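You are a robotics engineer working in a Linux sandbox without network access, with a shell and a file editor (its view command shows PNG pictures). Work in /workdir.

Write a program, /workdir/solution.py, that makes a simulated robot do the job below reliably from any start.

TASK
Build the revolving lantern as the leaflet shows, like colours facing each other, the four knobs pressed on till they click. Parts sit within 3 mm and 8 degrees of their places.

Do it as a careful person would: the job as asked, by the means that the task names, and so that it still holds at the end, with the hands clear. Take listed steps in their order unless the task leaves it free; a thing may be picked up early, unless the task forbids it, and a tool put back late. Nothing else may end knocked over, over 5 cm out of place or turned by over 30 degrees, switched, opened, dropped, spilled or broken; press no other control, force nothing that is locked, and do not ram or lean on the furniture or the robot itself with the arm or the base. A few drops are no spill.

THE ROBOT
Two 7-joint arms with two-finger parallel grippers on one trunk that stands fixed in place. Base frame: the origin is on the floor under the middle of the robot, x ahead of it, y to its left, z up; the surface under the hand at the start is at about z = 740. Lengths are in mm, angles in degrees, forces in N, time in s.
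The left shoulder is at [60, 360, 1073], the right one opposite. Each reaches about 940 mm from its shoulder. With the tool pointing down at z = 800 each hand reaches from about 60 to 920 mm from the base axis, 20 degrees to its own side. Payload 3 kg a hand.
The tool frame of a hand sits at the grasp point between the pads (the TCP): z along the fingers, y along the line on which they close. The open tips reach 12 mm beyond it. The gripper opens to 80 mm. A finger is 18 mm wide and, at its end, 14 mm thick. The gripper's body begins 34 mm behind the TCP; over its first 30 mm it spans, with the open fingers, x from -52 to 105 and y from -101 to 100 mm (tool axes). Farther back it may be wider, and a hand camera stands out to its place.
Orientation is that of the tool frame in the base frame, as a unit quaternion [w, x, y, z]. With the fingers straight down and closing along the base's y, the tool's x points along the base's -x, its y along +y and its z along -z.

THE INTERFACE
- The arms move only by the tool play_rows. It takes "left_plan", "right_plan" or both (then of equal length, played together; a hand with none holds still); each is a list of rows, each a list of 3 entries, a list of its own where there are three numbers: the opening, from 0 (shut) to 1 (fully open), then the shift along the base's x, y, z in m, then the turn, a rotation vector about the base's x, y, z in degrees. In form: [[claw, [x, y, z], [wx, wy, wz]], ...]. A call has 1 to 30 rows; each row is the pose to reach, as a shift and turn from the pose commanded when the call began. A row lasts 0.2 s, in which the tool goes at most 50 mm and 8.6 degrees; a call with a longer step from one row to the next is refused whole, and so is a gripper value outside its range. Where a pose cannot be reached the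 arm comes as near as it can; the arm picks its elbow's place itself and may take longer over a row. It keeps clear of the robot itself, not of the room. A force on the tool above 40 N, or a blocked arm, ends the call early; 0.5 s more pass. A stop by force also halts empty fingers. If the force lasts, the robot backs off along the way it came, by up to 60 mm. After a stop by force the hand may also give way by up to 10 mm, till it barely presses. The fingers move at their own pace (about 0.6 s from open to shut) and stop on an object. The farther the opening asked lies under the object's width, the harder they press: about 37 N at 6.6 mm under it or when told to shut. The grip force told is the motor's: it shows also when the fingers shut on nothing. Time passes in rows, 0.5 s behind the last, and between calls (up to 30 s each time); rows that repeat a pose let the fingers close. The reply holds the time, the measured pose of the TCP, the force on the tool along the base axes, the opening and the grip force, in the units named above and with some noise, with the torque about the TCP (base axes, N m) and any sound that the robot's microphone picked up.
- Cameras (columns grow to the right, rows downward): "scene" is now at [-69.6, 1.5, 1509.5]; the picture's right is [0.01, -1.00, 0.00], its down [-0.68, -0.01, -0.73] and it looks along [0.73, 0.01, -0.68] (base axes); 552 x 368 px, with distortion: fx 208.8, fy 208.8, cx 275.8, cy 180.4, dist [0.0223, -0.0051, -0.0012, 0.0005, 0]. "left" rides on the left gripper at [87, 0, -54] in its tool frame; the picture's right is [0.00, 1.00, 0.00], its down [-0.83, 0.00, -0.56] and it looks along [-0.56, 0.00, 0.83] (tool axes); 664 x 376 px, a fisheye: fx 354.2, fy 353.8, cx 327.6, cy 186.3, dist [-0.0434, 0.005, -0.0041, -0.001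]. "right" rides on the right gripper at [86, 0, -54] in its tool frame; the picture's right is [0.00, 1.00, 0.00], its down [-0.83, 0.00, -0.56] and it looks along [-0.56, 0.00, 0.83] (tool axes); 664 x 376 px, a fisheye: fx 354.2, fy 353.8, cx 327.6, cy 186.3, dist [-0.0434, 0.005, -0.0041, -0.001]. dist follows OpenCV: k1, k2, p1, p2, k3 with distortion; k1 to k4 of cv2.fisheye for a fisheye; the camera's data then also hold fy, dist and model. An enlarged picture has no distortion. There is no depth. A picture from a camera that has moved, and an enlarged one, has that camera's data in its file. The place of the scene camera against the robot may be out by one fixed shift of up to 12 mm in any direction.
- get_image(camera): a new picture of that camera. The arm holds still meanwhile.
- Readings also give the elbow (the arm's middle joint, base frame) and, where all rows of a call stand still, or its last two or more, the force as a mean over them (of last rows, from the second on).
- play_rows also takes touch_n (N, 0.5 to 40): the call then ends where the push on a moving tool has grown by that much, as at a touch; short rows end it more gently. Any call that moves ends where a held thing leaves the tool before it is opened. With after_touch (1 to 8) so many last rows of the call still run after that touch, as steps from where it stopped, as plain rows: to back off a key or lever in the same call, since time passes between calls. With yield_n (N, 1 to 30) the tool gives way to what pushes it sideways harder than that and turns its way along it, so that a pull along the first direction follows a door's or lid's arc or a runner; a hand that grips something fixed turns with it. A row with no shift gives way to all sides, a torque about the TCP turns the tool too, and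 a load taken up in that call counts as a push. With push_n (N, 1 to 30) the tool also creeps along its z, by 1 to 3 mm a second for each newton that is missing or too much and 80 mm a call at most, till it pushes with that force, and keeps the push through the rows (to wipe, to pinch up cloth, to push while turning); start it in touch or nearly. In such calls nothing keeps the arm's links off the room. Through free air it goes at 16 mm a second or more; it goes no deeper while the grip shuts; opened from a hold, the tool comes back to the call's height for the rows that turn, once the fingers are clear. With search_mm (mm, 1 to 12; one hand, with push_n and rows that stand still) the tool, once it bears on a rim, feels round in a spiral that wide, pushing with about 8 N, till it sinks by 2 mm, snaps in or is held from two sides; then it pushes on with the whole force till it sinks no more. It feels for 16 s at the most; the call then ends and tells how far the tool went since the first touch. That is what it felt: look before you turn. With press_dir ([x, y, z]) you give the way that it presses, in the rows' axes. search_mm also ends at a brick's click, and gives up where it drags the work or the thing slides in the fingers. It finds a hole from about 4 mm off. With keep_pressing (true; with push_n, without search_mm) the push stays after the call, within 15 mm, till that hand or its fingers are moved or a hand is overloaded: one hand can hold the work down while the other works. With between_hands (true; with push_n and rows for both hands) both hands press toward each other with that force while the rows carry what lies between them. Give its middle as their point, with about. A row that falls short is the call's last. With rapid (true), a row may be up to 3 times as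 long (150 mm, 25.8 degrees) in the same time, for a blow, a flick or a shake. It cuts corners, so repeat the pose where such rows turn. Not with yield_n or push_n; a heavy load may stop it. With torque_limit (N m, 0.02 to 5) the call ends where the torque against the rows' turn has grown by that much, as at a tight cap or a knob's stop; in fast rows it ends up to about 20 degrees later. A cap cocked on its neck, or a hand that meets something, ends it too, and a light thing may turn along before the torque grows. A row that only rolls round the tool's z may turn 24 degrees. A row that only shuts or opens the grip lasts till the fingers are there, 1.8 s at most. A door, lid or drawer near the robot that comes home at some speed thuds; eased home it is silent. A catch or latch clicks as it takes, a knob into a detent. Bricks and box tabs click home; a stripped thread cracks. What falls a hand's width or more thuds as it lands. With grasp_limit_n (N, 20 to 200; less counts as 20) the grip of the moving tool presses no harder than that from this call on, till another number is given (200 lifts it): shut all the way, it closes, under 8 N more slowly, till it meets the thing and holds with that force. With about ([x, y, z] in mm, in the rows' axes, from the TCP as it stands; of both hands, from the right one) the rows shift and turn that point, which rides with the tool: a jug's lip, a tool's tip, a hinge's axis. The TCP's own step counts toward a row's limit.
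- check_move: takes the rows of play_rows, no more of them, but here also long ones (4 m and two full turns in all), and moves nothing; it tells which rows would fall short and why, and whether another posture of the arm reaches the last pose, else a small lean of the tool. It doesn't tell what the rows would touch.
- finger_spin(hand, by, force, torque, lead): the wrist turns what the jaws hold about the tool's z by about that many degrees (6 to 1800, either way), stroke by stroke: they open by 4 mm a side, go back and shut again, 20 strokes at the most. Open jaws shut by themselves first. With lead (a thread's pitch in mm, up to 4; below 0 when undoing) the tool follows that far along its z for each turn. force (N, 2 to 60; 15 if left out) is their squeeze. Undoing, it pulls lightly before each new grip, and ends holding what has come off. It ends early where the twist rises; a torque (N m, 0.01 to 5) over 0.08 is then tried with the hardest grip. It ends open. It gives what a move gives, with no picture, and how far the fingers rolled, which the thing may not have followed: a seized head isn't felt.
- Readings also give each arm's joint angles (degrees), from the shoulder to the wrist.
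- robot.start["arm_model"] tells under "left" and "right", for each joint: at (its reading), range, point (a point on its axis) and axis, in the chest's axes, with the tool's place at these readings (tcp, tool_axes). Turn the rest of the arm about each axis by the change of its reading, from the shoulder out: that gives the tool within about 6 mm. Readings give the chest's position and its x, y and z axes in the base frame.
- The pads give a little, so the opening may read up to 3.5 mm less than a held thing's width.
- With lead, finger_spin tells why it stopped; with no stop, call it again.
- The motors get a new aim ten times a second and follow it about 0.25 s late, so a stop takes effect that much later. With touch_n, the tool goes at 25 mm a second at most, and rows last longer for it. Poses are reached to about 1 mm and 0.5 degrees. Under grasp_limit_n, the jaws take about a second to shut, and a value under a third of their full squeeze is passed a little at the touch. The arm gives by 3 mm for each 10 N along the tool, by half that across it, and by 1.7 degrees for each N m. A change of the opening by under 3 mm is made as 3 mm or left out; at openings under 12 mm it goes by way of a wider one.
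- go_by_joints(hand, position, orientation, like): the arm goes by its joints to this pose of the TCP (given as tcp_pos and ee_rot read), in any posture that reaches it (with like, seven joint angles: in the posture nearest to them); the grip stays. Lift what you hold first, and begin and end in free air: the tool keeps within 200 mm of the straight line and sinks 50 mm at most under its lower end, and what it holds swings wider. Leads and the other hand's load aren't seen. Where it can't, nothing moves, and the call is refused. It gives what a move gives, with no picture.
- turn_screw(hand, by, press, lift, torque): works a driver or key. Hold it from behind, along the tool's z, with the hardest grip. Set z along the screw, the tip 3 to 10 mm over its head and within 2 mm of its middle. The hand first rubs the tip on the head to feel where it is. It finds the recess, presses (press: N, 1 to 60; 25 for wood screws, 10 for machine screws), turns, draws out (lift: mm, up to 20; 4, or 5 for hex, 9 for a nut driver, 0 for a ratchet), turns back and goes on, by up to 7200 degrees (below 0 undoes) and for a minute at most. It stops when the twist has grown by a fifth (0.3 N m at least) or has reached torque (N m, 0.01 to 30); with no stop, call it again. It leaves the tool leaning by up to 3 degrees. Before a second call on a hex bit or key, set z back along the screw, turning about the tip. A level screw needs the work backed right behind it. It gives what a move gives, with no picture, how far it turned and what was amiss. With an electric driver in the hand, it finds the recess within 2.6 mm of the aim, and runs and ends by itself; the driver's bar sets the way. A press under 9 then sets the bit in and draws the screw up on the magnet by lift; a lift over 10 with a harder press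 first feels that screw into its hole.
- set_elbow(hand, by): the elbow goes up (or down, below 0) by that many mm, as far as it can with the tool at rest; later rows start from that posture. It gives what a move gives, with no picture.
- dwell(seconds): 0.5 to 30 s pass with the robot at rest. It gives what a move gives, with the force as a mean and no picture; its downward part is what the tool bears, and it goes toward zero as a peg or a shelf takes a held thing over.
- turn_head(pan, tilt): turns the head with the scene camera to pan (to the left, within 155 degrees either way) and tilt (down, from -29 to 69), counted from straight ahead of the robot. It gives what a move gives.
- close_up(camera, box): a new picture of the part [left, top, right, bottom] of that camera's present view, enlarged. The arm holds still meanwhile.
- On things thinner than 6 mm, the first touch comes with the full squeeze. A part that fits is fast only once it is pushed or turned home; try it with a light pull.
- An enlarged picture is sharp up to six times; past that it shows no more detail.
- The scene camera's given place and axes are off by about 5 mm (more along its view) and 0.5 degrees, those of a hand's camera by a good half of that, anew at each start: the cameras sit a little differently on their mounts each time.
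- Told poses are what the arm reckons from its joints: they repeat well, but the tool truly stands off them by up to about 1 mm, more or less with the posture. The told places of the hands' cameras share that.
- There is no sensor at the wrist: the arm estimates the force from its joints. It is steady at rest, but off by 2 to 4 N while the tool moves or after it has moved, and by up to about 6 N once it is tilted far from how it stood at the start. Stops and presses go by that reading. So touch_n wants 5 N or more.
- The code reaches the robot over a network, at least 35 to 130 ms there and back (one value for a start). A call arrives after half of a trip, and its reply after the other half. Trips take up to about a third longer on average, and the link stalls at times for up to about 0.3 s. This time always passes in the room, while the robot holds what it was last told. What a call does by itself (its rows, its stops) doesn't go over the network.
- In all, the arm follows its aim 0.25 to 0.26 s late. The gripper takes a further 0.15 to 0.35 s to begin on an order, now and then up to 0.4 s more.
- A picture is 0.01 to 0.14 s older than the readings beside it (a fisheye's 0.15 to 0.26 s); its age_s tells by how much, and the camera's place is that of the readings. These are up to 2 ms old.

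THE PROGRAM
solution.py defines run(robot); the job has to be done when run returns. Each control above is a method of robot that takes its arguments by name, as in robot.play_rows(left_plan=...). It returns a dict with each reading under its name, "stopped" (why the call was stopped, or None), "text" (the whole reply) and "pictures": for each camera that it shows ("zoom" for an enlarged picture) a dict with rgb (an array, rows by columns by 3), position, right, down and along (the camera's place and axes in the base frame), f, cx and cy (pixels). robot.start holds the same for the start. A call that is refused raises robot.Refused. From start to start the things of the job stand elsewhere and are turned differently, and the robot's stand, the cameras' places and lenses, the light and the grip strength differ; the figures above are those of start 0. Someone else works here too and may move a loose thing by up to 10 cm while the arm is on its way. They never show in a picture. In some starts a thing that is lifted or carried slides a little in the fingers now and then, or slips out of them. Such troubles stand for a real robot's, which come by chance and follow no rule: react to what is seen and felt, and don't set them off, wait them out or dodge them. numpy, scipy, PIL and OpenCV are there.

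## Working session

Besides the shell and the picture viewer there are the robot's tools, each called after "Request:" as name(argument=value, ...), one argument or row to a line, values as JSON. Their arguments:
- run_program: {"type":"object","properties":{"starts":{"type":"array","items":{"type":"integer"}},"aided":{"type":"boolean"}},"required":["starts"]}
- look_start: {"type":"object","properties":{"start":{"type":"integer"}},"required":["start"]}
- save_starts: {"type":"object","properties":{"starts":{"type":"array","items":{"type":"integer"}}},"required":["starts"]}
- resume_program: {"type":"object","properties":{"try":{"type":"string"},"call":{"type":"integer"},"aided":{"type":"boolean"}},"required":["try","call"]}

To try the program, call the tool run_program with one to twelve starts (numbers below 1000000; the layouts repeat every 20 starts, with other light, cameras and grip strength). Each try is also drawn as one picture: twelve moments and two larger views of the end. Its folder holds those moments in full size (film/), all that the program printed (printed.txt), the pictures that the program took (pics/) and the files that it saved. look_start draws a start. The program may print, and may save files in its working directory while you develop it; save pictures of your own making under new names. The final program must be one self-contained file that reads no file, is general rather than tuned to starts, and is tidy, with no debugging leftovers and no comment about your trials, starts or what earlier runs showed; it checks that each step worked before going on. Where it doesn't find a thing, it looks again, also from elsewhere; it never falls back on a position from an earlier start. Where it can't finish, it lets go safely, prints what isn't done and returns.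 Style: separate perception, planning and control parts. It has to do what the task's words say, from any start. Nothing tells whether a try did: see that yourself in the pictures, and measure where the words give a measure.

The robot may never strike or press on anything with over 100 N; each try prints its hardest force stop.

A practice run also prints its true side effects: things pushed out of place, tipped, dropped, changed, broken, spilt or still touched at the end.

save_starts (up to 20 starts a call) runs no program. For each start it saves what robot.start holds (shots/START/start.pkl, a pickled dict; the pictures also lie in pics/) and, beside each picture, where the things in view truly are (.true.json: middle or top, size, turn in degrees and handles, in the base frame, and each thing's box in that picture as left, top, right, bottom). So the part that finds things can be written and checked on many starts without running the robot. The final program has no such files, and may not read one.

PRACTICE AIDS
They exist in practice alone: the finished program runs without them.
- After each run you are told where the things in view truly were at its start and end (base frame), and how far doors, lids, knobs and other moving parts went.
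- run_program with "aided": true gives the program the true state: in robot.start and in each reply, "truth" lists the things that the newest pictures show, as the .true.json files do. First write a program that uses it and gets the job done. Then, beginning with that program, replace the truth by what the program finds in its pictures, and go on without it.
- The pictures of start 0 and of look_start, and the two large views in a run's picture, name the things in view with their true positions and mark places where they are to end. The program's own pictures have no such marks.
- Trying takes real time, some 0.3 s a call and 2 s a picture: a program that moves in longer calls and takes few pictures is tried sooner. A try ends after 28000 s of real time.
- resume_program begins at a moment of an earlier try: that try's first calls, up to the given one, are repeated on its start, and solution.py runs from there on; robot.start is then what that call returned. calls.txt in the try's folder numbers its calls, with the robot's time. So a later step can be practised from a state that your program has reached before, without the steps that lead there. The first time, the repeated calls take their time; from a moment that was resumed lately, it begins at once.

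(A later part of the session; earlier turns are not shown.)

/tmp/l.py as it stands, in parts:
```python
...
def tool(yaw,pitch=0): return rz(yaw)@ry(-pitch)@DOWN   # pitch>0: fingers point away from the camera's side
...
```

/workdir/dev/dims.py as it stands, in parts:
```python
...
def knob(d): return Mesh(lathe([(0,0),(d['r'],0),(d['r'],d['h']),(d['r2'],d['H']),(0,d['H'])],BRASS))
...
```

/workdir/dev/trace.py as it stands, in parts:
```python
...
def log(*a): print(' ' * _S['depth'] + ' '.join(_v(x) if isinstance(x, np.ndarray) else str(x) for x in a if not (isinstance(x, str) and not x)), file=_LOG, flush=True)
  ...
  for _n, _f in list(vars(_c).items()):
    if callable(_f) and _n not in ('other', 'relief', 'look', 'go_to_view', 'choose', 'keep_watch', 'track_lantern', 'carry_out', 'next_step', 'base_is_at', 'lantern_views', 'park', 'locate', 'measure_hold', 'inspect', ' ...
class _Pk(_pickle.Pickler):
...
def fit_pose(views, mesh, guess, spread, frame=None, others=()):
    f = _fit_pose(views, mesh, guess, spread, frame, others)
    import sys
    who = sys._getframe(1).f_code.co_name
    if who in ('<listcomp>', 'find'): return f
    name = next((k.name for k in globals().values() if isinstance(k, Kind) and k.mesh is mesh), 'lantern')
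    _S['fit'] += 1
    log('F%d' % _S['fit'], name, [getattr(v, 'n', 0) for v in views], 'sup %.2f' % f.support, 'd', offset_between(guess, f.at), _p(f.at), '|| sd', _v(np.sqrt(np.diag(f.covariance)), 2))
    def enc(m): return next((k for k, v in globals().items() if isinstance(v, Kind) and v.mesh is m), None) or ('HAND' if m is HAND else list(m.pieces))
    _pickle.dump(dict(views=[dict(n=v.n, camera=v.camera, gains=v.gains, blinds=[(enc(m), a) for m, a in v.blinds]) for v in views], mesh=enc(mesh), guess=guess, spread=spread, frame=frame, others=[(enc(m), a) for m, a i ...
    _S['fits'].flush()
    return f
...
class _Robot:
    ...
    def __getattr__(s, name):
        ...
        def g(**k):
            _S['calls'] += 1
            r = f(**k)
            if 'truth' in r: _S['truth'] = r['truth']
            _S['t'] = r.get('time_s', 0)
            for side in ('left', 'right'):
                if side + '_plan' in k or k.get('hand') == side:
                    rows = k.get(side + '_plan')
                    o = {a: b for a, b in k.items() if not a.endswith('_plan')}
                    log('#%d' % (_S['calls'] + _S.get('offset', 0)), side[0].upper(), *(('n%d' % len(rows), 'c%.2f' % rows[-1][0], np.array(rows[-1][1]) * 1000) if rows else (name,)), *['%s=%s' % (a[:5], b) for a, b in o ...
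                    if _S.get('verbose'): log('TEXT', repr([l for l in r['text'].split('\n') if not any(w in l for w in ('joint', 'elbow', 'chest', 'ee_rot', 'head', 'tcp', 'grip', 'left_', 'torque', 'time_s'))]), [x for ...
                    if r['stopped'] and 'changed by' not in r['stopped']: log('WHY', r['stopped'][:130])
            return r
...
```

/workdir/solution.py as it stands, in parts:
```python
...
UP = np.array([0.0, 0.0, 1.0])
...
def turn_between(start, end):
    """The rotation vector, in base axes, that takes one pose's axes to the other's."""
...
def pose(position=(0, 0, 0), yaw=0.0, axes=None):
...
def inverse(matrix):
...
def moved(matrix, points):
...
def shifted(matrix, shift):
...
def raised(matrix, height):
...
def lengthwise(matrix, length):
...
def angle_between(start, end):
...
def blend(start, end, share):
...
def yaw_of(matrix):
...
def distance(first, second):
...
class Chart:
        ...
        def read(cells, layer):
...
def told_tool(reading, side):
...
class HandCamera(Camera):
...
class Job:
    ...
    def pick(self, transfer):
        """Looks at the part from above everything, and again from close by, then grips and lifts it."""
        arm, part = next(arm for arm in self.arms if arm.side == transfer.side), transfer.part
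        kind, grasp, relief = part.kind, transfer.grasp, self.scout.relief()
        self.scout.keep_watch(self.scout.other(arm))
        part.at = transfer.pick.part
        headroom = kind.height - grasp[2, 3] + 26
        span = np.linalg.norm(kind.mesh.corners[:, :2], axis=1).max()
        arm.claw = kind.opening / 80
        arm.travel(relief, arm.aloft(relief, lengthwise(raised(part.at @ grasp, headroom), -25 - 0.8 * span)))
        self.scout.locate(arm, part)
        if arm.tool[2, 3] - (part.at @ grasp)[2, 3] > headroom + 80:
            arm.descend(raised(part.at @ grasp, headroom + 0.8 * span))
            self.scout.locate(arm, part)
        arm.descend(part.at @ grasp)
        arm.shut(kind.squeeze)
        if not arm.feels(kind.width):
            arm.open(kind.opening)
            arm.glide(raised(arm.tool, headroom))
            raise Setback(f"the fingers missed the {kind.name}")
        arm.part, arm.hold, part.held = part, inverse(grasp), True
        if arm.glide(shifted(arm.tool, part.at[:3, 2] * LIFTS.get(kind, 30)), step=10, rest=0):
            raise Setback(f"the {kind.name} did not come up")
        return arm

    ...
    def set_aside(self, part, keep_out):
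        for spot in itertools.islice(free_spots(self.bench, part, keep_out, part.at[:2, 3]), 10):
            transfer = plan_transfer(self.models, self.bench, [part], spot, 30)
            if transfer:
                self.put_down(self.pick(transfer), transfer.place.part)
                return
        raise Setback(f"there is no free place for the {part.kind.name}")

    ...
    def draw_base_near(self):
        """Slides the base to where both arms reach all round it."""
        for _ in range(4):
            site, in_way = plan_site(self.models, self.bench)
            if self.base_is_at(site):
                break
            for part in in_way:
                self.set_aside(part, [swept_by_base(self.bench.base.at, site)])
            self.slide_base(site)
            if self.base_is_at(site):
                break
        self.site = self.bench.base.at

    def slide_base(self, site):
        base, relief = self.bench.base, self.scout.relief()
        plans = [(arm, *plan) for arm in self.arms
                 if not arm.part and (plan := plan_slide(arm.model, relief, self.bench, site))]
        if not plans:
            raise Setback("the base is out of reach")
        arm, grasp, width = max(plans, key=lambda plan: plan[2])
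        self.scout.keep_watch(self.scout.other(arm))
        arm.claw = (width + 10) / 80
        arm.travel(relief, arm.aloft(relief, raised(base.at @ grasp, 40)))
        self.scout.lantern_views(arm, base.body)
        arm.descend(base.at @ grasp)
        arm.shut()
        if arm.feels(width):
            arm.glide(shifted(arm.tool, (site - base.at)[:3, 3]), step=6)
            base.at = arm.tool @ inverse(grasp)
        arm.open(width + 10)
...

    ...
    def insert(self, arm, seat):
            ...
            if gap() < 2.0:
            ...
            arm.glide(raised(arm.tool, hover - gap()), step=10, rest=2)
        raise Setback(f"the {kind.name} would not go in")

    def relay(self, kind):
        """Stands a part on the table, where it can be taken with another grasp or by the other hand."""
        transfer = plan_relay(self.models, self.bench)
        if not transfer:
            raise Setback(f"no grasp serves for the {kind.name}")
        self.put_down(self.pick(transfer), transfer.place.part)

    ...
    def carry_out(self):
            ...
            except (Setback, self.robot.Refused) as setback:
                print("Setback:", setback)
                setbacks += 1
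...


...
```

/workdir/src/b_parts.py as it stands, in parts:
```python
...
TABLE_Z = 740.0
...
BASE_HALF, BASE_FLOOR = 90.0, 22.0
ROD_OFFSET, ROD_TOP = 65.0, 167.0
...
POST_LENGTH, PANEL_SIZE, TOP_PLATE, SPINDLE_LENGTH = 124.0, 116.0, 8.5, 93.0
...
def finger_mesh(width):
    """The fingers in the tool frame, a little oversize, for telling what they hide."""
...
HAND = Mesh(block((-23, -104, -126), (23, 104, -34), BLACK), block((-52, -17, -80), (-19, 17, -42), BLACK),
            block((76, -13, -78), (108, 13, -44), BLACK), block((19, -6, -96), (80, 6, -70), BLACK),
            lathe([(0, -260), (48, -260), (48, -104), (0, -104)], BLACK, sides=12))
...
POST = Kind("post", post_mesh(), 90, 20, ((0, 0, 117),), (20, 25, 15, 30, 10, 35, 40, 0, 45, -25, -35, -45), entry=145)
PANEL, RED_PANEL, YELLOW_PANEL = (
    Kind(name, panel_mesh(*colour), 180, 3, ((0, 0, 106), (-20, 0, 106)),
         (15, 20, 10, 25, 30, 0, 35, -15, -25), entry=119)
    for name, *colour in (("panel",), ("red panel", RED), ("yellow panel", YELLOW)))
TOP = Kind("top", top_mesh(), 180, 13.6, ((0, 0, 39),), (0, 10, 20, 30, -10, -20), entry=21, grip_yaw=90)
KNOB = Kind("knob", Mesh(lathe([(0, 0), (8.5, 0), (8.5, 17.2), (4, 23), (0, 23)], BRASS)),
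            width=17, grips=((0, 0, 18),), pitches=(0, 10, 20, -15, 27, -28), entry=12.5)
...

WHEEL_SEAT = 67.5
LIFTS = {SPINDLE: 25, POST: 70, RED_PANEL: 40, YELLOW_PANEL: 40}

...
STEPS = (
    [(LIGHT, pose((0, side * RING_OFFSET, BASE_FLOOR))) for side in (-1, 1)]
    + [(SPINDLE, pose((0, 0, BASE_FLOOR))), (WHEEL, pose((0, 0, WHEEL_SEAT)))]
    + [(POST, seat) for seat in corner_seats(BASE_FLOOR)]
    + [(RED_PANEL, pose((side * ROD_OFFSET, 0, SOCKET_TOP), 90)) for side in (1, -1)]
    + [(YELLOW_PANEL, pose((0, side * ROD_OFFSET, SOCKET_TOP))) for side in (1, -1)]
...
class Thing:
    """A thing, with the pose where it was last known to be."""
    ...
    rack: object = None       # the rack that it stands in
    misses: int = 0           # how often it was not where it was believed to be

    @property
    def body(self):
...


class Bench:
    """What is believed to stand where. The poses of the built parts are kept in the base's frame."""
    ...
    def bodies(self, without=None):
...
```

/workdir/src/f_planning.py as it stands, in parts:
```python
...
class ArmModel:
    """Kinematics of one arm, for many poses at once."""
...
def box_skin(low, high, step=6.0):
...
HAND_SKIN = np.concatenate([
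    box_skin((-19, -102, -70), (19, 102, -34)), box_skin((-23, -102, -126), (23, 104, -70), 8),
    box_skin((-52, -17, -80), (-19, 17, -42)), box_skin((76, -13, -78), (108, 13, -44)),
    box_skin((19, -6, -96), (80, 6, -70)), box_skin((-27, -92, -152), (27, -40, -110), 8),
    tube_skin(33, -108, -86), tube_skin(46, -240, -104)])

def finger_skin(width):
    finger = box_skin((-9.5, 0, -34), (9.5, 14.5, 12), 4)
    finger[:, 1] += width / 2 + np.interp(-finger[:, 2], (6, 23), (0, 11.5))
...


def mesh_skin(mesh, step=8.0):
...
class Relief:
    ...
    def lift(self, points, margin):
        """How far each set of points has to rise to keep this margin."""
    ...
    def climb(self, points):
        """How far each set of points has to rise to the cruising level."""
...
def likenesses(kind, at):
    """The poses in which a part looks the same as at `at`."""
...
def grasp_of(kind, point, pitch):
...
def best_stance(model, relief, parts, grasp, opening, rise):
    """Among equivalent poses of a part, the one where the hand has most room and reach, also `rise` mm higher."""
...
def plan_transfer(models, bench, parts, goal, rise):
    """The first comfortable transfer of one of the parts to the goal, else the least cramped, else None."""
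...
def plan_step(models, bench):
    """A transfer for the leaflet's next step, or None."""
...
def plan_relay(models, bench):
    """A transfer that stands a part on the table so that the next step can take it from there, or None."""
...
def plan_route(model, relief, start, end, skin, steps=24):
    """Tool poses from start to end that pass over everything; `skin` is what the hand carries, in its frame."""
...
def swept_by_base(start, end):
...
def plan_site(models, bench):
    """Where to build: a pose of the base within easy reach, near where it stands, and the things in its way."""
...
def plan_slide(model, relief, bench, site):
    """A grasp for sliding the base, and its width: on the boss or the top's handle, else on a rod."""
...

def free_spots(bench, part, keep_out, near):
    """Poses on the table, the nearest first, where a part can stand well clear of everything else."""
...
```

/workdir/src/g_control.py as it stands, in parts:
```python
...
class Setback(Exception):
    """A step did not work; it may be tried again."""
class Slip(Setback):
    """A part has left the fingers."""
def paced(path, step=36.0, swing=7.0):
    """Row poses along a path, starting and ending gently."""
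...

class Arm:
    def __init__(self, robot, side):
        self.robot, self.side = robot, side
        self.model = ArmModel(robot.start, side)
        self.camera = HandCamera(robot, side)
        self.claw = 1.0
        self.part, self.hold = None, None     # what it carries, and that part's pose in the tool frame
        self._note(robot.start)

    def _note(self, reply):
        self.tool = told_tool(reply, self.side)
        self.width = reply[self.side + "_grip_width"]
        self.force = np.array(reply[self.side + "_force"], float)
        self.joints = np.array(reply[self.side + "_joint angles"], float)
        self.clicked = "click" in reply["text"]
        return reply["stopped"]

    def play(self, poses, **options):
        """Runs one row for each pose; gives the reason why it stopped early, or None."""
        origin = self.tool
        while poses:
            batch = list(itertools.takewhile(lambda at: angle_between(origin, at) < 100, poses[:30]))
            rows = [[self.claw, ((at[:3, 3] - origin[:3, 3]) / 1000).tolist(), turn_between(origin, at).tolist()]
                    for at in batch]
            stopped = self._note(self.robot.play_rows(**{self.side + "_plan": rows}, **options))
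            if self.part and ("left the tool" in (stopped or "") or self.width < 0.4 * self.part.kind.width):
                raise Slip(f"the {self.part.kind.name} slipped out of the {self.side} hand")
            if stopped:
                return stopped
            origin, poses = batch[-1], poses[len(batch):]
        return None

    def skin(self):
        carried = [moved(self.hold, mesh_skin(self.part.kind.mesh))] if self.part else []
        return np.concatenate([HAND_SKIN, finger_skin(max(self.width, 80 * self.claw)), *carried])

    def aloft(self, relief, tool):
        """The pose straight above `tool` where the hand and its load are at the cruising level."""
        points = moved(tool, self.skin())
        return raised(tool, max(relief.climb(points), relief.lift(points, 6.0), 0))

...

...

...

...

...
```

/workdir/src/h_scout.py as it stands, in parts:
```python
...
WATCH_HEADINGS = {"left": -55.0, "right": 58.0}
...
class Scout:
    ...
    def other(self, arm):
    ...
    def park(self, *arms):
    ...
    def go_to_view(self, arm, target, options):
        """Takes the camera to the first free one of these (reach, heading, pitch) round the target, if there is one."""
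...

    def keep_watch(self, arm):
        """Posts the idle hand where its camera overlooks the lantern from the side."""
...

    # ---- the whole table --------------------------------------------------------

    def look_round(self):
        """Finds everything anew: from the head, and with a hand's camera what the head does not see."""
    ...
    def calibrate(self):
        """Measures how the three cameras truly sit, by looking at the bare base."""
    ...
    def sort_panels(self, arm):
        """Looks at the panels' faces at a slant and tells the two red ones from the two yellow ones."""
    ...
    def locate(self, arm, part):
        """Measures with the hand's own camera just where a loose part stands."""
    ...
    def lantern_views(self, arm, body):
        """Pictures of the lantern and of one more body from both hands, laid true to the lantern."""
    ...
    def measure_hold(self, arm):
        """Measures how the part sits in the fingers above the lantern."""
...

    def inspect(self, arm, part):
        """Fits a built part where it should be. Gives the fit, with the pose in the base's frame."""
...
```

```bash
cd /workdir && python3 - <<'E'
p='src/g_control.py'; s=open(p).read()
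a=s.index("class Arm:")
s=s[:a]+'''class Arm:
    """`tool` is the hand's measured pose; `aim` follows the commanded one, from which the rows are counted."""

    def __init__(self, robot, side):
        self.robot, self.side = robot, side
        self.model = ArmModel(robot.start, side)
        self.camera = HandCamera(robot, side)
        self.claw, self.clicks = 1.0, 0
        self.part, self.hold = None, None     # what it carries, and that part's pose in the tool frame
        self._note(robot.start)
        self.aim = self.tool

    def _note(self, reply):
        self.tool = told_tool(reply, self.side)
        self.width = reply[self.side + "_grip_width"]
        self.clicks += any(line.startswith("heard") and ("snap" in line or "click" in line)
                           for line in reply["text"].splitlines())

    def _follow(self, last, stopped):
        way = (last - self.aim)[:3, 3]
        share = (self.tool - self.aim)[:3, 3] @ way / max(way @ way, 1e-6) if stopped else 1.0
        aimed = blend(self.aim, last, share)
        agrees = distance(aimed, self.tool) < 2 and angle_between(aimed, self.tool) < 1
        self.aim = blend(aimed, self.tool, 0.3) if agrees else self.tool

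    def play(self, poses, **options):
        """Runs one row for each pose; gives the reason why it stopped early, or None."""
        while poses:
            batch = list(itertools.takewhile(lambda at: angle_between(self.aim, at) < 100, poses[:30]))
            rows = [[self.claw, ((at - self.aim)[:3, 3] / 1000).tolist(), turn_between(self.aim, at).tolist()]
                    for at in batch]
            reply = self.robot.play_rows(**{self.side + "_plan": rows}, **options)
            stopped, poses = reply["stopped"], poses[len(batch):]
            self._note(reply)
            if poses and not stopped:
                self.aim = batch[-1]
            else:
                self._follow(batch[-1], stopped)
            if self.part and ("left the tool" in (stopped or "") or self.width < 0.4 * self.part.kind.width):
                raise Slip(f"the {self.part.kind.name} slipped out of the {self.side} hand")
            if stopped:
                return stopped
        return None

    def skin(self):
        carried = [moved(self.hold, mesh_skin(self.part.kind.mesh))] if self.part else []
        return np.concatenate([HAND_SKIN, finger_skin(max(self.width, 80 * self.claw)), *carried])

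    def aloft(self, relief, tool):
        """The pose straight above `tool` where the hand and its load are at the cruising level."""
        points = moved(tool, self.skin())
        return raised(tool, max(relief.climb(points), relief.lift(points, 6.0), 0))

    def travel(self, relief, target, rest=2):
        """Goes over everything on the table to a pose in free air."""
        rows = paced(plan_route(self.model, relief, self.aim, target, self.skin()))
        stopped = self.play(rows + [target] * rest)
        if stopped or distance(self.tool, target) > 8:
            raise Setback(f"the {self.side} hand did not get through: {stopped or 'out of reach'}")

    def glide(self, target, step=20.0, rest=1):
        return self.play(paced([self.aim, target], step) + [target] * rest)

    def rise(self, height, step=20.0):
        return self.glide(raised(self.aim, height), step, rest=2)

    def lower(self, depth, careful=(), touch=7.0):
        """Goes straight down, slowly within the `careful` ranges of depth, and stops at a touch."""
        depths = [0.0]
        while depths[-1] < depth:
            ahead = min([start for start, end in careful if end > depths[-1]], default=depth) - depths[-1]
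            depths.append(min(depths[-1] + np.clip(ahead, 1.5, 20), depth))
        return self.play([raised(self.aim, -down) for down in depths[1:]], touch_n=touch)

    def descend(self, target):
        """Goes over a pose and feels its way down to it."""
        height = self.aim[2, 3] - target[2, 3]
        if self.glide(raised(target, height)) or self.lower(self.aim[2, 3] - target[2, 3]):
            self.rise(20)
            raise Setback(f"the {self.side} hand met something on its way down")

    def press(self, force):
        self.play([self.aim] * 10, push_n=force, press_dir=[0, 0, -1])

    def open(self, width):
        self.claw = min(width / 80, 1.0)
        self.play([self.aim])

    def shut(self, squeeze=200.0):
        self.claw = 0.0
        self.play([self.aim] * 2, grasp_limit_n=squeeze)

    def feels(self, width):
        return width - 3.8 < self.width < width + 2.5 and self.width > 1.0

    def blinds(self, own):
        """The hand and its load as they hide things from its own camera, or from another."""
        load = [(self.part.kind.mesh, self.tool @ self.hold)] if self.part else []
        return [(finger_mesh(self.width), self.tool)] + ([] if own else [(HAND, self.tool)]) + load
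'''
open(p,'w').write(s)

p='src/b_parts.py'; s=open(p).read()
s=s.replace('''    misses: int = 0           # how often it was not where it was believed to be
''','''    misses: int = 0           # how often it was not where it was believed to be
    clicked: bool = False
''')
s=s.replace("WHEEL_SEAT = 67.5\n","WHEEL_SEAT, KNOB_STROKE = 67.5, 2.0\n")
open(p,'w').write(s)

p='src/f_planning.py'; s=open(p).read()
s=s.replace('''def free_spots(''','''def plan_press(models, relief, knob_at):
    """The side and the tool pose with which shut fingertips rest on the tip of a knob, or None."""
    for pitch in (0, 10, 20, 30):
        touch = lengthwise(grasp_of(KNOB, (0, 0, KNOB.height), pitch), -FINGER_TIP)
        stances = {model.side: best_stance(model, relief, likenesses(KNOB, raised(knob_at, 12)), touch, 0, 30)
                   for model in models}
        side = max(stances, key=lambda side: stances[side].ease)
        if stances[side].ease > 0.2:
            return side, raised(stances[side].tool, -12)
    return None


def free_spots(''')
s=s.replace('''def finger_skin(width):
    finger = box_skin((-9.5, 0, -34), (9.5, 14.5, 12), 4)''','''FINGER_TIP = 12.0


def finger_skin(width):
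    finger = box_skin((-9.5, 0, -34), (9.5, 14.5, FINGER_TIP), 4)''')
open(p,'w').write(s)

p='src/h_scout.py'; s=open(p).read()
a=s.index("    def inspect(")
s=s[:a]+'''    def is_seated(self, arm, part):
        """Whether a built part is seen to sit where it should."""
        views = self.lantern_views(arm, (part.kind.mesh, self.bench.base.at @ part.at))
        at = self.bench.base.at @ part.at
        fit = fit_pose(views, part.kind.mesh, at, (1.5, 1.5, 2, 1.5, 1.5, 2 if part.kind.period else 0), frame=at,
                       others=self.bench.bodies(part))
        seated = fit.support > 0.35 and distance(fit.at, at) < 3 and angle_between(fit.at, at) < 6
        if seated and part.kind is TOP:
            part.at = inverse(self.bench.base.at) @ fit.at
        return seated
'''
open(p,'w').write(s)
E
cat > src/i_job.py <<'E'


# =============================================================================
# The job
# =============================================================================

# Where a part catches on the rim, it is tried at these offsets along its own x and y.
PECKS = ((0, 0), (0, 0.7), (0, -0.7), (0.8, 0), (-0.8, 0))


class Job:
    SETBACK_LIMIT = 5

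    def __init__(self, robot):
        self.robot, self.bench = robot, Bench()
        self.arms = {side: Arm(robot, side) for side in ("left", "right")}
        self.models = [arm.model for arm in self.arms.values()]
        self.scout = Scout(robot, list(self.arms.values()), self.bench)
        self.calibrated, self.surveyed = False, False
        self.site = None
        self.checked = 0          # how many of the built parts have been seen in their places

    def holder(self):
        return next((arm for arm in self.arms.values() if arm.part), None)

    # ---- taking a part and putting it down --------------------------------------

    def pick(self, transfer):
        """Looks at the part from above everything, and again from close by, then grips and lifts it."""
        arm, part = self.arms[transfer.side], transfer.part
        kind, grasp, relief = part.kind, transfer.grasp, self.scout.relief()
        self.scout.keep_watch(self.scout.other(arm))
        part.at = transfer.pick.part
        headroom = kind.height - grasp[2, 3] + 26
        span = np.linalg.norm(kind.mesh.corners[:, :2], axis=1).max()
        arm.claw = kind.opening / 80
        arm.travel(relief, arm.aloft(relief, lengthwise(raised(part.at @ grasp, headroom), -25 - 0.8 * span)))
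        self.scout.locate(arm, part)
        if arm.tool[2, 3] - (part.at @ grasp)[2, 3] > headroom + 80:
            arm.descend(raised(part.at @ grasp, headroom + 0.8 * span))
            self.scout.locate(arm, part)
        arm.descend(part.at @ grasp)
        arm.shut(kind.squeeze)
        if not arm.feels(kind.width):
            arm.open(kind.opening)
            arm.rise(headroom)
            raise Setback(f"the fingers missed the {kind.name}")
        arm.part, arm.hold, part.held = part, inverse(grasp), True
        if arm.glide(shifted(arm.aim, part.at[:3, 2] * LIFTS.get(kind, 30)), step=10, rest=0):
            raise Setback(f"the {kind.name} did not come up")
        return arm

    def put_down(self, arm, spot, rack=None):
        part, relief, target = arm.part, self.scout.relief(), spot @ inverse(arm.hold)
        arm.travel(relief, arm.aloft(relief, target))
        arm.descend(raised(target, 10))
        arm.lower(16, careful=[(0, 16)], touch=5)
        part.at, part.rack = spot, rack
        self.let_go(arm)

    def let_go(self, arm):
        kind = arm.part.kind
        headroom = kind.height + (arm.tool @ arm.hold)[2, 3] - arm.tool[2, 3] + 26
        arm.part.held, arm.part = False, None
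        arm.open(kind.opening)
        arm.rise(headroom + (ROD_TOP - BASE_FLOOR - POST_LENGTH if kind is POST else 0))

    def set_aside(self, part, keep_out):
        for spot in itertools.islice(free_spots(self.bench, part, keep_out, part.at[:2, 3]), 10):
            transfer = plan_transfer(self.models, self.bench, [part], spot, 30)
            if transfer:
                self.put_down(self.pick(transfer), transfer.place.part)
                return
        raise Setback(f"there is no free place for the {part.kind.name}")

    # ---- bringing the base within reach ------------------------------------------

    def base_is_at(self, site):
        base = self.bench.base.at
        return site is not None and distance(base, site) < 12 and angle_between(base, site) < 5

    def draw_base_near(self):
        """Slides the base to where both arms reach all round it."""
        for _ in range(4):
            site, in_way = plan_site(self.models, self.bench)
            if self.base_is_at(site):
                break
            for part in in_way:
                self.set_aside(part, [swept_by_base(self.bench.base.at, site)])
            self.slide_base(site)
            if self.base_is_at(site):
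                break
        self.site = self.bench.base.at

    def slide_base(self, site):
        base, relief = self.bench.base, self.scout.relief()
        plans = [(arm, *plan) for arm in self.arms.values() if (plan := plan_slide(arm.model, relief, self.bench, site))]
        if not plans:
            raise Setback("the base is out of reach")
        arm, grasp, width = max(plans, key=lambda plan: plan[2])
        self.scout.keep_watch(self.scout.other(arm))
        arm.claw = (width + 10) / 80
        arm.travel(relief, arm.aloft(relief, raised(base.at @ grasp, 40)))
        self.scout.lantern_views(arm, base.body)
        arm.descend(base.at @ grasp)
        arm.shut()
        if arm.feels(width):
            arm.glide(shifted(arm.aim, (site - base.at)[:3, 3]), step=6)
            base.at = pose((*(arm.tool @ inverse(grasp))[:2, 3], TABLE_Z), yaw_of(base.at))
        arm.open(width + 10)
        arm.glide(arm.aloft(relief, raised(arm.aim, 40)), rest=2)
        self.scout.lantern_views(arm, base.body)

    # ---- building ---------------------------------------------------------------

    def line_up(self, arm, seat, height):
        """Brings the held part to `height` above its seat, by what the cameras show."""
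        for _ in range(3):
            self.scout.measure_hold(arm)
            target = raised(self.bench.base.at @ seat @ inverse(arm.hold), height)
            if distance(target, arm.tool) < 3 and angle_between(target, arm.tool) < 2:
                break
            arm.glide(target, rest=2)

    def feel_in(self, arm, seat):
        """Lowers the held part into its seat and tells whether it got there."""
        kind = arm.part.kind
        leeway = 2.0 + (KNOB_STROKE if kind is KNOB else 0)
        for offset in PECKS:
            seated = self.bench.base.at @ seat @ pose((*offset, 0)) @ inverse(arm.hold)
            gap = kind.entry + 4
            arm.glide(raised(seated, gap), step=10, rest=2)
            while True:
                arm.lower(gap + 6, careful=[(0, 9), (gap - 8, gap + 6)])
                before, gap = gap, arm.tool[2, 3] - seated[2, 3]
                if gap < leeway:
                    return True
                if before - gap < 1:
                    break
            arm.rise(kind.entry + 4 - gap, step=10)
        return False

    def insert(self, arm, seat):
        kind, relief = arm.part.kind, self.scout.relief()
        hover = kind.entry + 9
        hover += max(relief.lift(moved(raised(self.bench.base.at @ seat, hover), mesh_skin(kind.mesh)), 4.5), 0)
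        self.scout.keep_watch(self.scout.other(arm))
        above = raised(self.bench.base.at @ seat @ inverse(arm.hold), hover)
        arm.travel(relief, arm.aloft(relief, above))
        if distance(arm.tool, above) > 25:
            self.scout.measure_hold(arm)
            arm.descend(raised(self.bench.base.at @ seat @ inverse(arm.hold), hover))
        for _ in range(2):
            self.line_up(arm, seat, hover)
            if self.feel_in(arm, seat):
                return
            arm.rise(hover - kind.entry - 4)
        raise Setback(f"the {kind.name} would not go in")

    def press_on(self, knob):
        """Presses on the knob's tip with shut fingers till it clicks."""
        base, relief = self.bench.base, self.scout.relief()
        plan = plan_press(self.models, relief, base.at @ knob.at)
        if not plan:
            raise Setback("a knob is out of reach")
        arm, touch = self.arms[plan[0]], inverse(base.at) @ plan[1]
        self.scout.keep_watch(self.scout.other(arm))
        arm.travel(relief, raised(base.at @ touch, 25))
        arm.shut()
        self.scout.lantern_views(arm, base.body)
        arm.descend(raised(base.at @ touch, 8))
        clicks = arm.clicks
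        arm.lower(14, careful=[(0, 14)])
        height = arm.tool[2, 3]
        for force in (20, 30, 30):
            if arm.clicks == clicks:
                arm.press(force)
        arm.press(2)
        knob.clicked = arm.clicks > clicks or height - arm.tool[2, 3] > 0.7 * KNOB_STROKE
        arm.rise(25)
        if not knob.clicked:
            raise Setback("a knob did not click")

    def relay(self, kind):
        """Stands a part on the table, where it can be taken with another grasp or by the other hand."""
        transfer = plan_relay(self.models, self.bench)
        if not transfer:
            raise Setback(f"no grasp serves for the {kind.name}")
        self.put_down(self.pick(transfer), transfer.place.part)

    def add(self, kind, seat):
        arm = self.holder()
        if not arm:
            transfer = plan_step(self.models, self.bench)
            if not transfer:
                return self.relay(kind)
            arm = self.pick(transfer)
        part, base, clicks = arm.part, self.bench.base, arm.clicks
        stance = best_stance(arm.model, self.scout.relief(), likenesses(kind, base.at @ seat), inverse(arm.hold),
                             kind.opening, kind.entry + 12)
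        if stance.ease < -0.2:
            return self.put_down(arm, part.at, part.rack)
        seat = inverse(base.at) @ stance.part
        self.insert(arm, seat)
        self.bench.loose.remove(part)
        self.bench.built.append(Thing(kind, seat, clicked=arm.clicks > clicks))
        self.let_go(arm)
        self.check(arm)

    def check(self, arm):
        """Looks at the last part built; if it is not in its place, it counts as loose again."""
        part = self.bench.built[-1]
        if self.scout.is_seated(arm, part):
            self.checked = len(self.bench.built)
            return
        self.bench.built.pop()
        self.bench.loose.append(Thing(part.kind, self.bench.base.at @ part.at, misses=1))
        raise Setback(f"the {part.kind.name} does not sit in its place")

    def next_step(self):
        bench, holder = self.bench, self.holder()
        unpressed = [part for part in bench.built if part.kind is KNOB and not part.clicked]
        if not self.surveyed:
            self.scout.look_round()
            self.surveyed = True
        elif not self.calibrated:
            self.scout.calibrate()
            self.calibrated, self.surveyed = True, False
        elif any(part.kind is PANEL for part in bench.loose):
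            self.scout.sort_panels(self.arms["right"])
        elif self.checked < len(bench.built):
            self.scout.keep_watch(*self.arms.values())
            self.check(self.arms["left"])
        elif not self.base_is_at(self.site):
            self.put_down(holder, holder.part.at, holder.part.rack) if holder else self.draw_base_near()
        elif unpressed:
            self.press_on(unpressed[0])
        else:
            self.add(*STEPS[len(bench.built)])

    def done(self):
        return self.checked == len(STEPS) and all(part.clicked for part in self.bench.built if part.kind is KNOB)

    def note_slips(self):
        for arm in self.arms.values():
            if arm.part and not arm.feels(arm.part.kind.width):
                arm.part.held, arm.part.misses, arm.part = False, 1, None
        for part in self.bench.loose:
            if part.misses > 1:
                part.rack, part.misses = None, 0

    def carry_out(self):
        setbacks = 0
        while not self.done() and setbacks < self.SETBACK_LIMIT:
            try:
                self.next_step()
            except (Setback, self.robot.Refused) as setback:
                print("Setback:", setback)
                setbacks += 1
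                self.surveyed = False
                self.note_slips()
        self.scout.park()


def run(robot):
    Job(robot).carry_out()
E
python3 - <<'E'
p='/workdir/src/h_scout.py'; s=open(p).read()
a=s.index("    def keep_watch"); b=s.index("    # ---- the whole table")
s=s[:a]+'''    def keep_watch(self, *arms):
        """Posts an idle hand where its camera overlooks the lantern from the side."""
        for arm in arms:
            options = [(reach, WATCH_HEADINGS[arm.side], pitch, 58 - pitch)
                       for reach in (440, 400, 480) for pitch in (32, 24, 40)]
            if arm.part or not self.go_to_view(arm, self.bench.base.at[:3, 3] + 110 * UP, options):
                self.park(arm)

'''+s[b:]
open(p,'w').write(s)
p='/workdir/dev/trace.py'; s=open(p).read()
s=s.replace("'inspect', ","'is_seated', 'holder', 'done', 'check', 'line_up', ").replace("for l in r['text'].split('\\n') if any(w in l.lower() for w in ('sound', 'hear', 'click', 'thud'))]","for l in r['text'].split('\\n') if l.startswith('heard')]").replace("('STOP' + r['stopped'][14:17])","'STOP'")
s=s.replace("            if 'truth' in r:","            if name == 'close_up' and 'heard' in r['text']: log('HEARD', r['text'][-60:])\n            if 'truth' in r:")
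s=s.replace("if who in ('<listcomp>', 'find'): return f","if who in ('<listcomp>', 'find') or not guess[:3, 3].any(): return f")
open(p,'w').write(s)
E
./build.sh; python3 -m pyflakes solution.py 2>/dev/null | head
```

```text
2005 solution.py
```

Request:
run_program(
  starts=[3,4,6,8],
)

```text
start 3: the program ran to its end; ended at 861 s after 468 calls; force stops 0; side effects: none; picture: runs/020_start3/film.png
truly, at the start (base frame, mm): lantern base middle [765.0, 55.0, 824.0], turned -81.0 degrees; lantern post middle [823.0, 474.0, 814.0], turned -88.0 degrees; lantern panel middle [889.0, -107.0, 808.0], turned -17.0 degrees; lantern post middle [825.0, 420.0, 814.0], turned -88.0 degrees; lantern panel middle [875.0, -157.0, 808.0], turned -17.0 degrees; lantern post middle [827.0, 366.0, 814.0], turned -88.0 degrees; lantern panel middle [862.0, -199.0, 808.0], turned -17.0 degrees; lantern post middle [829.0, 312.0, 814.0], turned -88.0 degrees; lantern panel middle [847.0, -249.0, 808.0], turned -17.0 degrees; tea light middle [610.0, 184.0, 757.0], turned -98.0 degrees; tea light middle [645.0, 329.0, 757.0], turned -74.0 degrees; lantern spindle middle [831.0, 258.0, 798.0], turned -88.0 degrees; shadow wheel middle [709.0, 227.0, 771.0], turned -75.0 degrees; lantern top middle [658.0, -213.0, 762.0], turned -83.0 degrees; lantern knob middle [616.0, 117.0, 751.0], turned -86.0 degrees; lantern knob middle [559.0, 83.0, 751.0], turned -113.0 degrees
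truly, at the end (base frame, mm): lantern base middle [698.0, 33.0, 824.0], turned -87.0 degrees; lantern post middle [637.0, -36.0, 824.0], turned -87.0 degrees; lantern panel middle [763.0, 37.0, 825.0], turned 94.0 degrees; lantern post middle [630.0, 95.0, 824.0], turned -88.0 degrees; lantern panel middle [695.0, 97.0, 825.0], turned 3.0 degrees; lantern post middle [766.0, -29.0, 824.0], turned -87.0 degrees; lantern panel middle [634.0, 30.0, 825.0], turned 93.0 degrees; lantern post middle [759.0, 101.0, 824.0], turned 94.0 degrees; lantern panel middle [702.0, -32.0, 825.0], turned 3.0 degrees; tea light middle [701.0, -2.0, 779.0], turned -169.0 degrees; tea light middle [696.0, 68.0, 779.0], turned 18.0 degrees; lantern spindle middle [698.0, 33.0, 808.0], turned -131.0 degrees; shadow wheel middle [699.0, 33.0, 838.0], turned -131.0 degrees; lantern top middle [698.0, 33.0, 908.0], turned -87.0 degrees; lantern knob middle [760.0, 101.0, 907.0], turned -99.0 degrees; lantern knob middle [630.0, 94.0, 907.0], turned -94.0 degrees
calls 468 cpu 69 wall 939

start 4: the program ran to its end; ended at 741 s after 372 calls; force stops 0; side effects: moon panel4 is still touched; picture: runs/020_start4/film.png
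truly, at the start (base frame, mm): lantern base middle [787.0, 81.0, 824.0], turned -93.0 degrees; lantern post middle [872.0, 454.0, 814.0], turned -102.0 degrees; lantern panel middle [848.0, -138.0, 808.0], turned -12.0 degrees; lantern post middle [860.0, 401.0, 814.0], turned -102.0 degrees; lantern panel middle [837.0, -189.0, 808.0], turned -12.0 degrees; lantern post middle [849.0, 348.0, 814.0], turned -102.0 degrees; lantern panel middle [828.0, -232.0, 808.0], turned -12.0 degrees; lantern post middle [837.0, 295.0, 814.0], turned -102.0 degrees; lantern panel middle [818.0, -283.0, 808.0], turned -12.0 degrees; tea light middle [596.0, 274.0, 757.0], turned -99.0 degrees; tea light middle [578.0, 361.0, 757.0], turned -89.0 degrees; lantern spindle middle [826.0, 243.0, 798.0], turned -102.0 degrees; shadow wheel middle [715.0, 292.0, 771.0], turned -77.0 degrees; lantern top middle [659.0, -161.0, 762.0], turned -100.0 degrees; lantern knob middle [661.0, 102.0, 751.0], turned -117.0 degrees; lantern knob middle [602.0, 137.0, 751.0], turned -97.0 degrees
truly, at the end (base frame, mm): lantern base middle [714.0, 54.0, 824.0], turned -99.0 degrees; lantern post middle [639.0, 0.0, 824.0], turned -98.0 degrees; lantern panel middle [777.0, 43.0, 825.0], turned 81.0 degrees; lantern post middle [660.0, 129.0, 824.0], turned 168.0 degrees; lantern panel middle [723.0, 118.0, 825.0], turned -9.0 degrees; lantern post middle [767.0, -20.0, 824.0], turned -97.0 degrees; lantern panel middle [648.0, 63.0, 825.0], turned 81.0 degrees; lantern post middle [788.0, 108.0, 824.0], turned 168.0 degrees; lantern panel middle [462.0, -520.0, 1040.0], turned 0.0 degrees; tea light middle [708.0, 19.0, 779.0], turned 179.0 degrees; tea light middle [720.0, 90.0, 779.0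], turned -9.0 degrees; lantern spindle middle [714.0, 54.0, 808.0], turned -145.0 degrees; shadow wheel middle [714.0, 54.0, 838.0], turned -101.0 degrees; lantern top middle [659.0, -161.0, 762.0], turned -100.0 degrees; lantern knob middle [622.0, 200.0, 751.0], turned -117.0 degrees; lantern knob middle [561.0, 119.0, 751.0], turned -110.0 degrees
Setback: the knob is not where it stood
Setback: the shadow wheel is not where it stood
Setback: the shadow wheel is not where it stood
Setback: the yellow panel does not sit in the fingers as it should
Setback: the yellow panel does not sit in the fingers as it should
calls 372 cpu 65 wall 774

start 6: the program ran to its end; ended at 247 s after 124 calls; force stops 0; side effects: moon spindle is still touched; picture: runs/020_start6/film.png
truly, at the start (base frame, mm): lantern base middle [721.0, 20.0, 824.0], turned -99.0 degrees; lantern post middle [846.0, 456.0, 814.0], turned -84.0 degrees; lantern panel middle [815.0, -183.0, 808.0], turned 19.0 degrees; lantern post middle [852.0, 402.0, 814.0], turned -84.0 degrees; lantern panel middle [832.0, -232.0, 808.0], turned 19.0 degrees; lantern post middle [857.0, 349.0, 814.0], turned -84.0 degrees; lantern panel middle [846.0, -274.0, 808.0], turned 19.0 degrees; lantern post middle [863.0, 295.0, 814.0], turned -84.0 degrees; lantern panel middle [863.0, -322.0, 808.0], turned 19.0 degrees; tea light middle [601.0, 255.0, 757.0], turned -101.0 degrees; tea light middle [640.0, 379.0, 757.0], turned -63.0 degrees; lantern spindle middle [869.0, 241.0, 798.0], turned -84.0 degrees; shadow wheel middle [745.0, 264.0, 771.0], turned -105.0 degrees; lantern top middle [632.0, -233.0, 762.0], turned -102.0 degrees; lantern knob middle [681.0, 155.0, 751.0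], turned -76.0 degrees; lantern knob middle [603.0, 182.0, 751.0], turned -69.0 degrees
truly, at the end (base frame, mm): lantern base middle [721.0, 20.0, 824.0], turned -99.0 degrees; lantern post middle [846.0, 456.0, 814.0], turned -84.0 degrees; lantern panel middle [815.0, -183.0, 808.0], turned 19.0 degrees; lantern post middle [852.0, 402.0, 814.0], turned -84.0 degrees; lantern panel middle [832.0, -232.0, 808.0], turned 19.0 degrees; lantern post middle [857.0, 349.0, 814.0], turned -84.0 degrees; lantern panel middle [846.0, -274.0, 808.0], turned 19.0 degrees; lantern post middle [863.0, 295.0, 814.0], turned -84.0 degrees; lantern panel middle [863.0, -322.0, 808.0], turned 19.0 degrees; tea light middle [716.0, -15.0, 779.0], turned 175.0 degrees; tea light middle [727.0, 56.0, 779.0], turned 18.0 degrees; lantern spindle middle [416.0, 540.0, 1027.0], turned -124.0 degrees; shadow wheel middle [745.0, 264.0, 771.0], turned -105.0 degrees; lantern top middle [632.0, -233.0, 762.0], turned -102.0 degrees; lantern knob middle [681.0, 155.0, 751.0], turned -76.0 degrees; lantern knob middle [603.0, 182.0, 751.0], turned -69.0 degrees
Setback: the spindle does not sit in the fingers as it should
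Setback: the spindle does not sit in the fingers as it should
Setback: the spindle does not sit in the fingers as it should
Setback: the spindle does not sit in the fingers as it should
Setback: the spindle does not sit in the fingers as it should
calls 124 cpu 35 wall 232

start 8: the program ran to its end; ended at 197 s after 67 calls; force stops 0; side effects: none; picture: runs/020_start8/film.png
truly, at the start (base frame, mm): lantern base middle [754.0, 81.0, 824.0], turned -84.0 degrees; lantern post middle [843.0, 497.0, 814.0], turned -90.0 degrees; lantern panel middle [891.0, -95.0, 808.0], turned -25.0 degrees; lantern post middle [843.0, 443.0, 814.0], turned -90.0 degrees; lantern panel middle [868.0, -142.0, 808.0], turned -25.0 degrees; lantern post middle [843.0, 389.0, 814.0], turned -90.0 degrees; lantern panel middle [849.0, -182.0, 808.0], turned -25.0 degrees; lantern post middle [843.0, 335.0, 814.0], turned -90.0 degrees; lantern panel middle [827.0, -228.0, 808.0], turned -25.0 degrees; tea light middle [667.0, 253.0, 757.0], turned -99.0 degrees; tea light middle [593.0, 325.0, 757.0], turned -84.0 degrees; lantern spindle middle [843.0, 281.0, 798.0], turned -90.0 degrees; shadow wheel middle [750.0, 250.0, 771.0], turned -85.0 degrees; lantern top middle [659.0, -171.0, 762.0], turned -79.0 degrees; lantern knob middle [586.0, 197.0, 751.0], turned -72.0 degrees; lantern knob middle [623.0, 122.0, 751.0], turned -107.0 degrees
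truly, at the end (base frame, mm): lantern base middle [754.0, 81.0, 824.0], turned -84.0 degrees; lantern post middle [843.0, 497.0, 814.0], turned -90.0 degrees; lantern panel middle [891.0, -95.0, 808.0], turned -25.0 degrees; lantern post middle [843.0, 443.0, 814.0], turned -90.0 degrees; lantern panel middle [868.0, -142.0, 808.0], turned -25.0 degrees; lantern post middle [843.0, 389.0, 814.0], turned -90.0 degrees; lantern panel middle [849.0, -182.0, 808.0], turned -25.0 degrees; lantern post middle [843.0, 335.0, 814.0], turned -90.0 degrees; lantern panel middle [827.0, -228.0, 808.0], turned -25.0 degrees; tea light middle [667.0, 253.0, 757.0], turned -99.0 degrees; tea light middle [593.0, 325.0, 757.0], turned -84.0 degrees; lantern spindle middle [843.0, 281.0, 798.0], turned -90.0 degrees; shadow wheel middle [750.0, 250.0, 771.0], turned -85.0 degrees; lantern top middle [659.0, -171.0, 762.0], turned -79.0 degrees; lantern knob middle [586.0, 197.0, 751.0], turned -72.0 degrees; lantern knob middle [623.0, 122.0, 751.0], turned -107.0 degrees
Setback: the knob is not where it stood
Setback: the knob is not where it stood
Setback: the knob is not where it stood
Setback: the knob is not where it stood
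Setback: the knob is not where it stood
calls 67 cpu 78 wall 190
```

```bash
cd /workdir && cat > sb <<'E'
#!/bin/bash
# sb RUN [lines before] [max setbacks] : context of the setbacks
f=$(ls -d /workdir/runs/$1* | head -1)/log.txt
sed 's/ *||.*//' $f | grep -v "lantern \[[0-9]*\] sup" | grep -m ${3:-3} -B${2:-5} SETBACK | cut -c1-125
E
chmod +x sb; ./sb 020_start4 4 4; echo ======; ./sb 020_start6 5 2; echo =====; ./lg 020_start8 | grep -v "lantern \[[0-9]*\] sup\|^ *#" | sed -n 15,50p | cut -c1-125
```

```text
   #68 L n3 c0.34 (1.3 1.0 0.0) > (600.1 139.2 928.2) w27.2 F(-2 1 2)
   #69 L n7 c0.34 (0.0 0.0 -132.3) touch=7.0 > (600.0 138.0 795.2) w27.2 F(0 -1 1)
   F33 knob [70] sup 0.00 d (0.0 0.0 0.0 0 0.0 0) [600.5 138.8 740.0|-15.0 t0.0]
   F34 knob [70] sup 0.00 d (0.0 0.0 0.0 0 0.0 0) [600.5 138.8 740.0|-15.0 t0.0]
   SETBACK the knob is not where it stood
--
  #171 L n3 c0.30 (-0.1 -0.7 0.0) > (713.4 293.1 928.3) w24.4 F(1 -1 1)
  #172 L n4 c0.30 (0.0 0.0 -65.6) touch=7.0 > (713.4 293.5 862.0) w24.4 F(-1 -1 0)
  F99 shadow wheel [173] sup 0.38 d (2.4 0.8 0 0 0.0 0.0) [715.9 294.3 740.0|-0.0 t0.0]
  F100 shadow wheel [173] sup 0.37 d (2.4 0.8 0 0 0.0 0.0) [715.9 294.3 740.0|-0.0 t0.0]
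  SETBACK the shadow wheel is not where it stood
--
  #181 L n3 c0.30 (-0.3 -1.0 0.0) > (714.1 293.8 927.6) w24.4 F(-1 0 -1)
  #182 L n4 c0.30 (0.0 0.0 -65.2) touch=7.0 > (713.4 293.7 862.4) w24.4 F(-2 0 -1)
  F111 shadow wheel [183] sup 0.38 d (1.7 0.7 0.0 0 0.0 0.0) [715.3 294.2 740.0|0.0 t0.0]
  F112 shadow wheel [183] sup 0.36 d (1.8 0.7 0 0 0.0 0.0) [715.3 294.2 740.0|0.0 t0.0]
  SETBACK the shadow wheel is not where it stood
--
  #360 R n4 c0.00 (0.0 0.0 19.2) > (686.6 -0.3 1014.9) w3.4 F(-2 0 -1)
  F223 lantern [361, 362] sup 0.55 d (4.2 -6.7 0.0 0 0 2.1) [712.2 56.2 740.0|-9.4 t0.0]
  F226 yellow panel [361, 362] sup 0.23 d (2.9 -0.5 0.5 -0.5 -0.8 0.1) [696.8 -1.5 909.4|-11.6 t1.0]
  F227 yellow panel [361, 362] sup 0.24 d (7.2 -1.5 -0.9 -0.7 -2.4 0.4) [701.1 -2.5 908.0|-11.3 t2.4]
  SETBACK the yellow panel does not sit in the fingers as it should
======
 insert left [0.0 0.0 22.0|0.0 t0.0]
  #88 L n16 c0.00 (-148.6 -221.7 138.7) > (720.2 20.2 996.2) w2.6 F(-0 0 -0)
  F57 lantern [89, 90] sup 0.81 d (-0.1 -0.2 0 0 0.0 0.0) [720.0 19.7 740.0|-8.7 t0.0]
  F60 spindle [89, 90] sup 0.29 d (0.1 -1.3 -0.7 0.1 0.1 0.0) [720.1 19.3 915.5|-8.8 t0.4]
  F61 spindle [89, 90] sup 0.30 d (0.0 -1.3 -1.9 0.1 0.2 0.0) [720.0 19.3 914.3|-8.8 t0.5]
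  SETBACK the spindle does not sit in the fingers as it should
--
  #95 R n13 c1.00 (147.3 310.3 2.6) > (577.3 -209.3 1083.1) w80.1 F(0 -1 -1)
  #96 L n20 c0.00 (290.7 -520.5 -84.0) > (720.7 19.6 995.5) w2.6 F(-0 -0 -0)
  F71 lantern [97, 98] sup 0.82 d (-0.7 0.2 0 0 0.0 0.1) [720.0 19.7 740.0|-8.7 t0.0]
  F74 spindle [97, 98] sup 0.27 d (1.0 -1.7 -0.4 0.0 -0.6 0.0) [721.6 17.5 915.1|-8.7 t0.6]
  F75 spindle [97, 98] sup 0.30 d (1.0 -1.7 -1.5 0.0 -0.6 0.0) [721.6 17.5 914.0|-8.7 t0.7]
  SETBACK the spindle does not sit in the fingers as it should
=====
 F9 lantern [25, 26] sup 0.48 d (0 1.3 0 0 0.0 0.1) [754.6 81.5 740.1|6.6 t0.0]
 F12 base [27, 28] sup 0.96 d (-5.5 -0.3 5.1 0.1 0.0 -0.1) [749.0 81.3 745.1|6.5 t0.1]
== CK 28 built 0 t0
look_round
 F13 base [31, 32] sup 0.93 d (0.2 0 0.0 0 0.0 -0.1) [754.8 81.5 740.0|6.5 t0.0]
 F14 lantern [31, 32] sup 0.40 d (-0.7 0.1 0 0.0 0 1.2) [858.4 397.9 740.0|1.8 t0.0]
 F15 top [31, 32] sup 0.84 d (-11.5 -2.9 0 0 0 0.2) [660.9 -171.2 740.0|11.1 t0.0]
 F16 lantern [31, 32] sup 0.30 d (-3.6 -5.3 0 0.0 0 0.4) [870.2 -165.6 740.0|-24.9 t0.0]
 F17 shadow wheel [31, 32] sup 0.45 d (-8.9 -3.2 0 0.0 0 0) [756.6 253.4 740.0|-0.0 t0.0]
 F18 tea light [31, 32] sup 0.21 d (1.6 -0.8 0.0 0 0 0.0) [683.4 259.5 740.0|-0.0 t0.0]
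 F19 tea light [31, 32] sup 0.25 d (1.2 0.7 0.0 0 0.0 0.0) [609.2 333.8 740.0|0.0 t0.0]
 F20 knob [31, 32] sup 0.60 d (1.2 -1.6 0.0 0.0 0 0) [637.7 125.7 740.0|-0.0 t0.0]
 F21 knob [31, 32] sup 0.20 d (-1.0 -2.0 0 0.0 0 0) [598.0 200.9 740.0|-0.0 t0.0]
 F22 knob [31, 32] sup 0.27 d (-4.0 -4.1 0 0.0 0 0.0) [619.6 -52.7 740.0|0.0 t0.0]
 F23 knob [31, 32] sup 0.96 d (-12.2 -4.1 0 0.0 0 0.0) [602.3 -4.1 740.0|0.0 t0.0]
== CK 32 built 0 t0
sort_panels right
 F24 panel [34] sup 0.99 d (-1.2 0.7 0.0 1.6 -0.8 -0.3) [829.4 -227.2 750.0|-25.3 t1.8]
 F25 panel [34] sup 0.98 d (-1.0 0.9 0.0 -1.6 0.8 -0.3) [849.8 -183.6 750.0|-25.4 t1.8]
 F26 panel [34] sup 0.99 d (-0.7 1.0 0.0 1.7 -0.8 -0.3) [870.4 -140.0 750.0|-25.3 t1.8]
 F27 panel [34] sup 0.96 d (-0.4 0.8 0.0 -1.7 0.8 -0.4) [891.0 -96.6 750.0|-25.5 t1.9]
== CK 34 built 0 t0
draw_base_near
 set_aside knob[637.7 125.7 740.0|-0.0 t0.0]
  pick left knob[637.7 125.7 740.0|-0.0 t0.0] pitch 20 g[ 0.  0. 18.] ease 0.13/1.00
   F28 knob [37] sup 0.11 d (-4.6 -5.3 0.0 0 0.0 0.0) [633.1 120.3 740.0|0.0 t0.0]
   F29 knob [37] sup 0.28 d (-11.0 -4.3 0.0 0 0.0 0) [626.7 121.3 740.0|-0.0 t0.0]
   SETBACK the knob is not where it stood
== CK 37 built 0 t0
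look_round
 F30 base [40, 41] sup 0.93 d (0.0 -0.1 0.0 0 0.0 0.0) [754.8 81.4 740.0|6.6 t0.0]
 F31 lantern [40, 41] sup 0.67 d (-0.2 -0.1 0.0 0.0 0.0 -0.2) [843.3 391.1 740.0|0.3 t0.0]
 F32 top [40, 41] sup 0.83 d (-0.2 -0.1 0.0 0 0 0.0) [660.7 -171.3 740.0|11.2 t0.0]
 F33 lantern [40, 41] sup 0.83 d (1.3 0.9 0.0 0 0.0 0) [862.3 -161.8 740.0|-25.0 t0.0]
 F34 shadow wheel [40, 41] sup 0.92 d (-0.3 -0.2 0 0.0 0.0 0.0) [751.2 251.0 740.0|0.0 t0.0]
 F35 tea light [40, 41] sup 0.75 d (0.1 0 0 0.0 0 0.0) [668.1 254.4 740.0|-0.0 t0.0]
```

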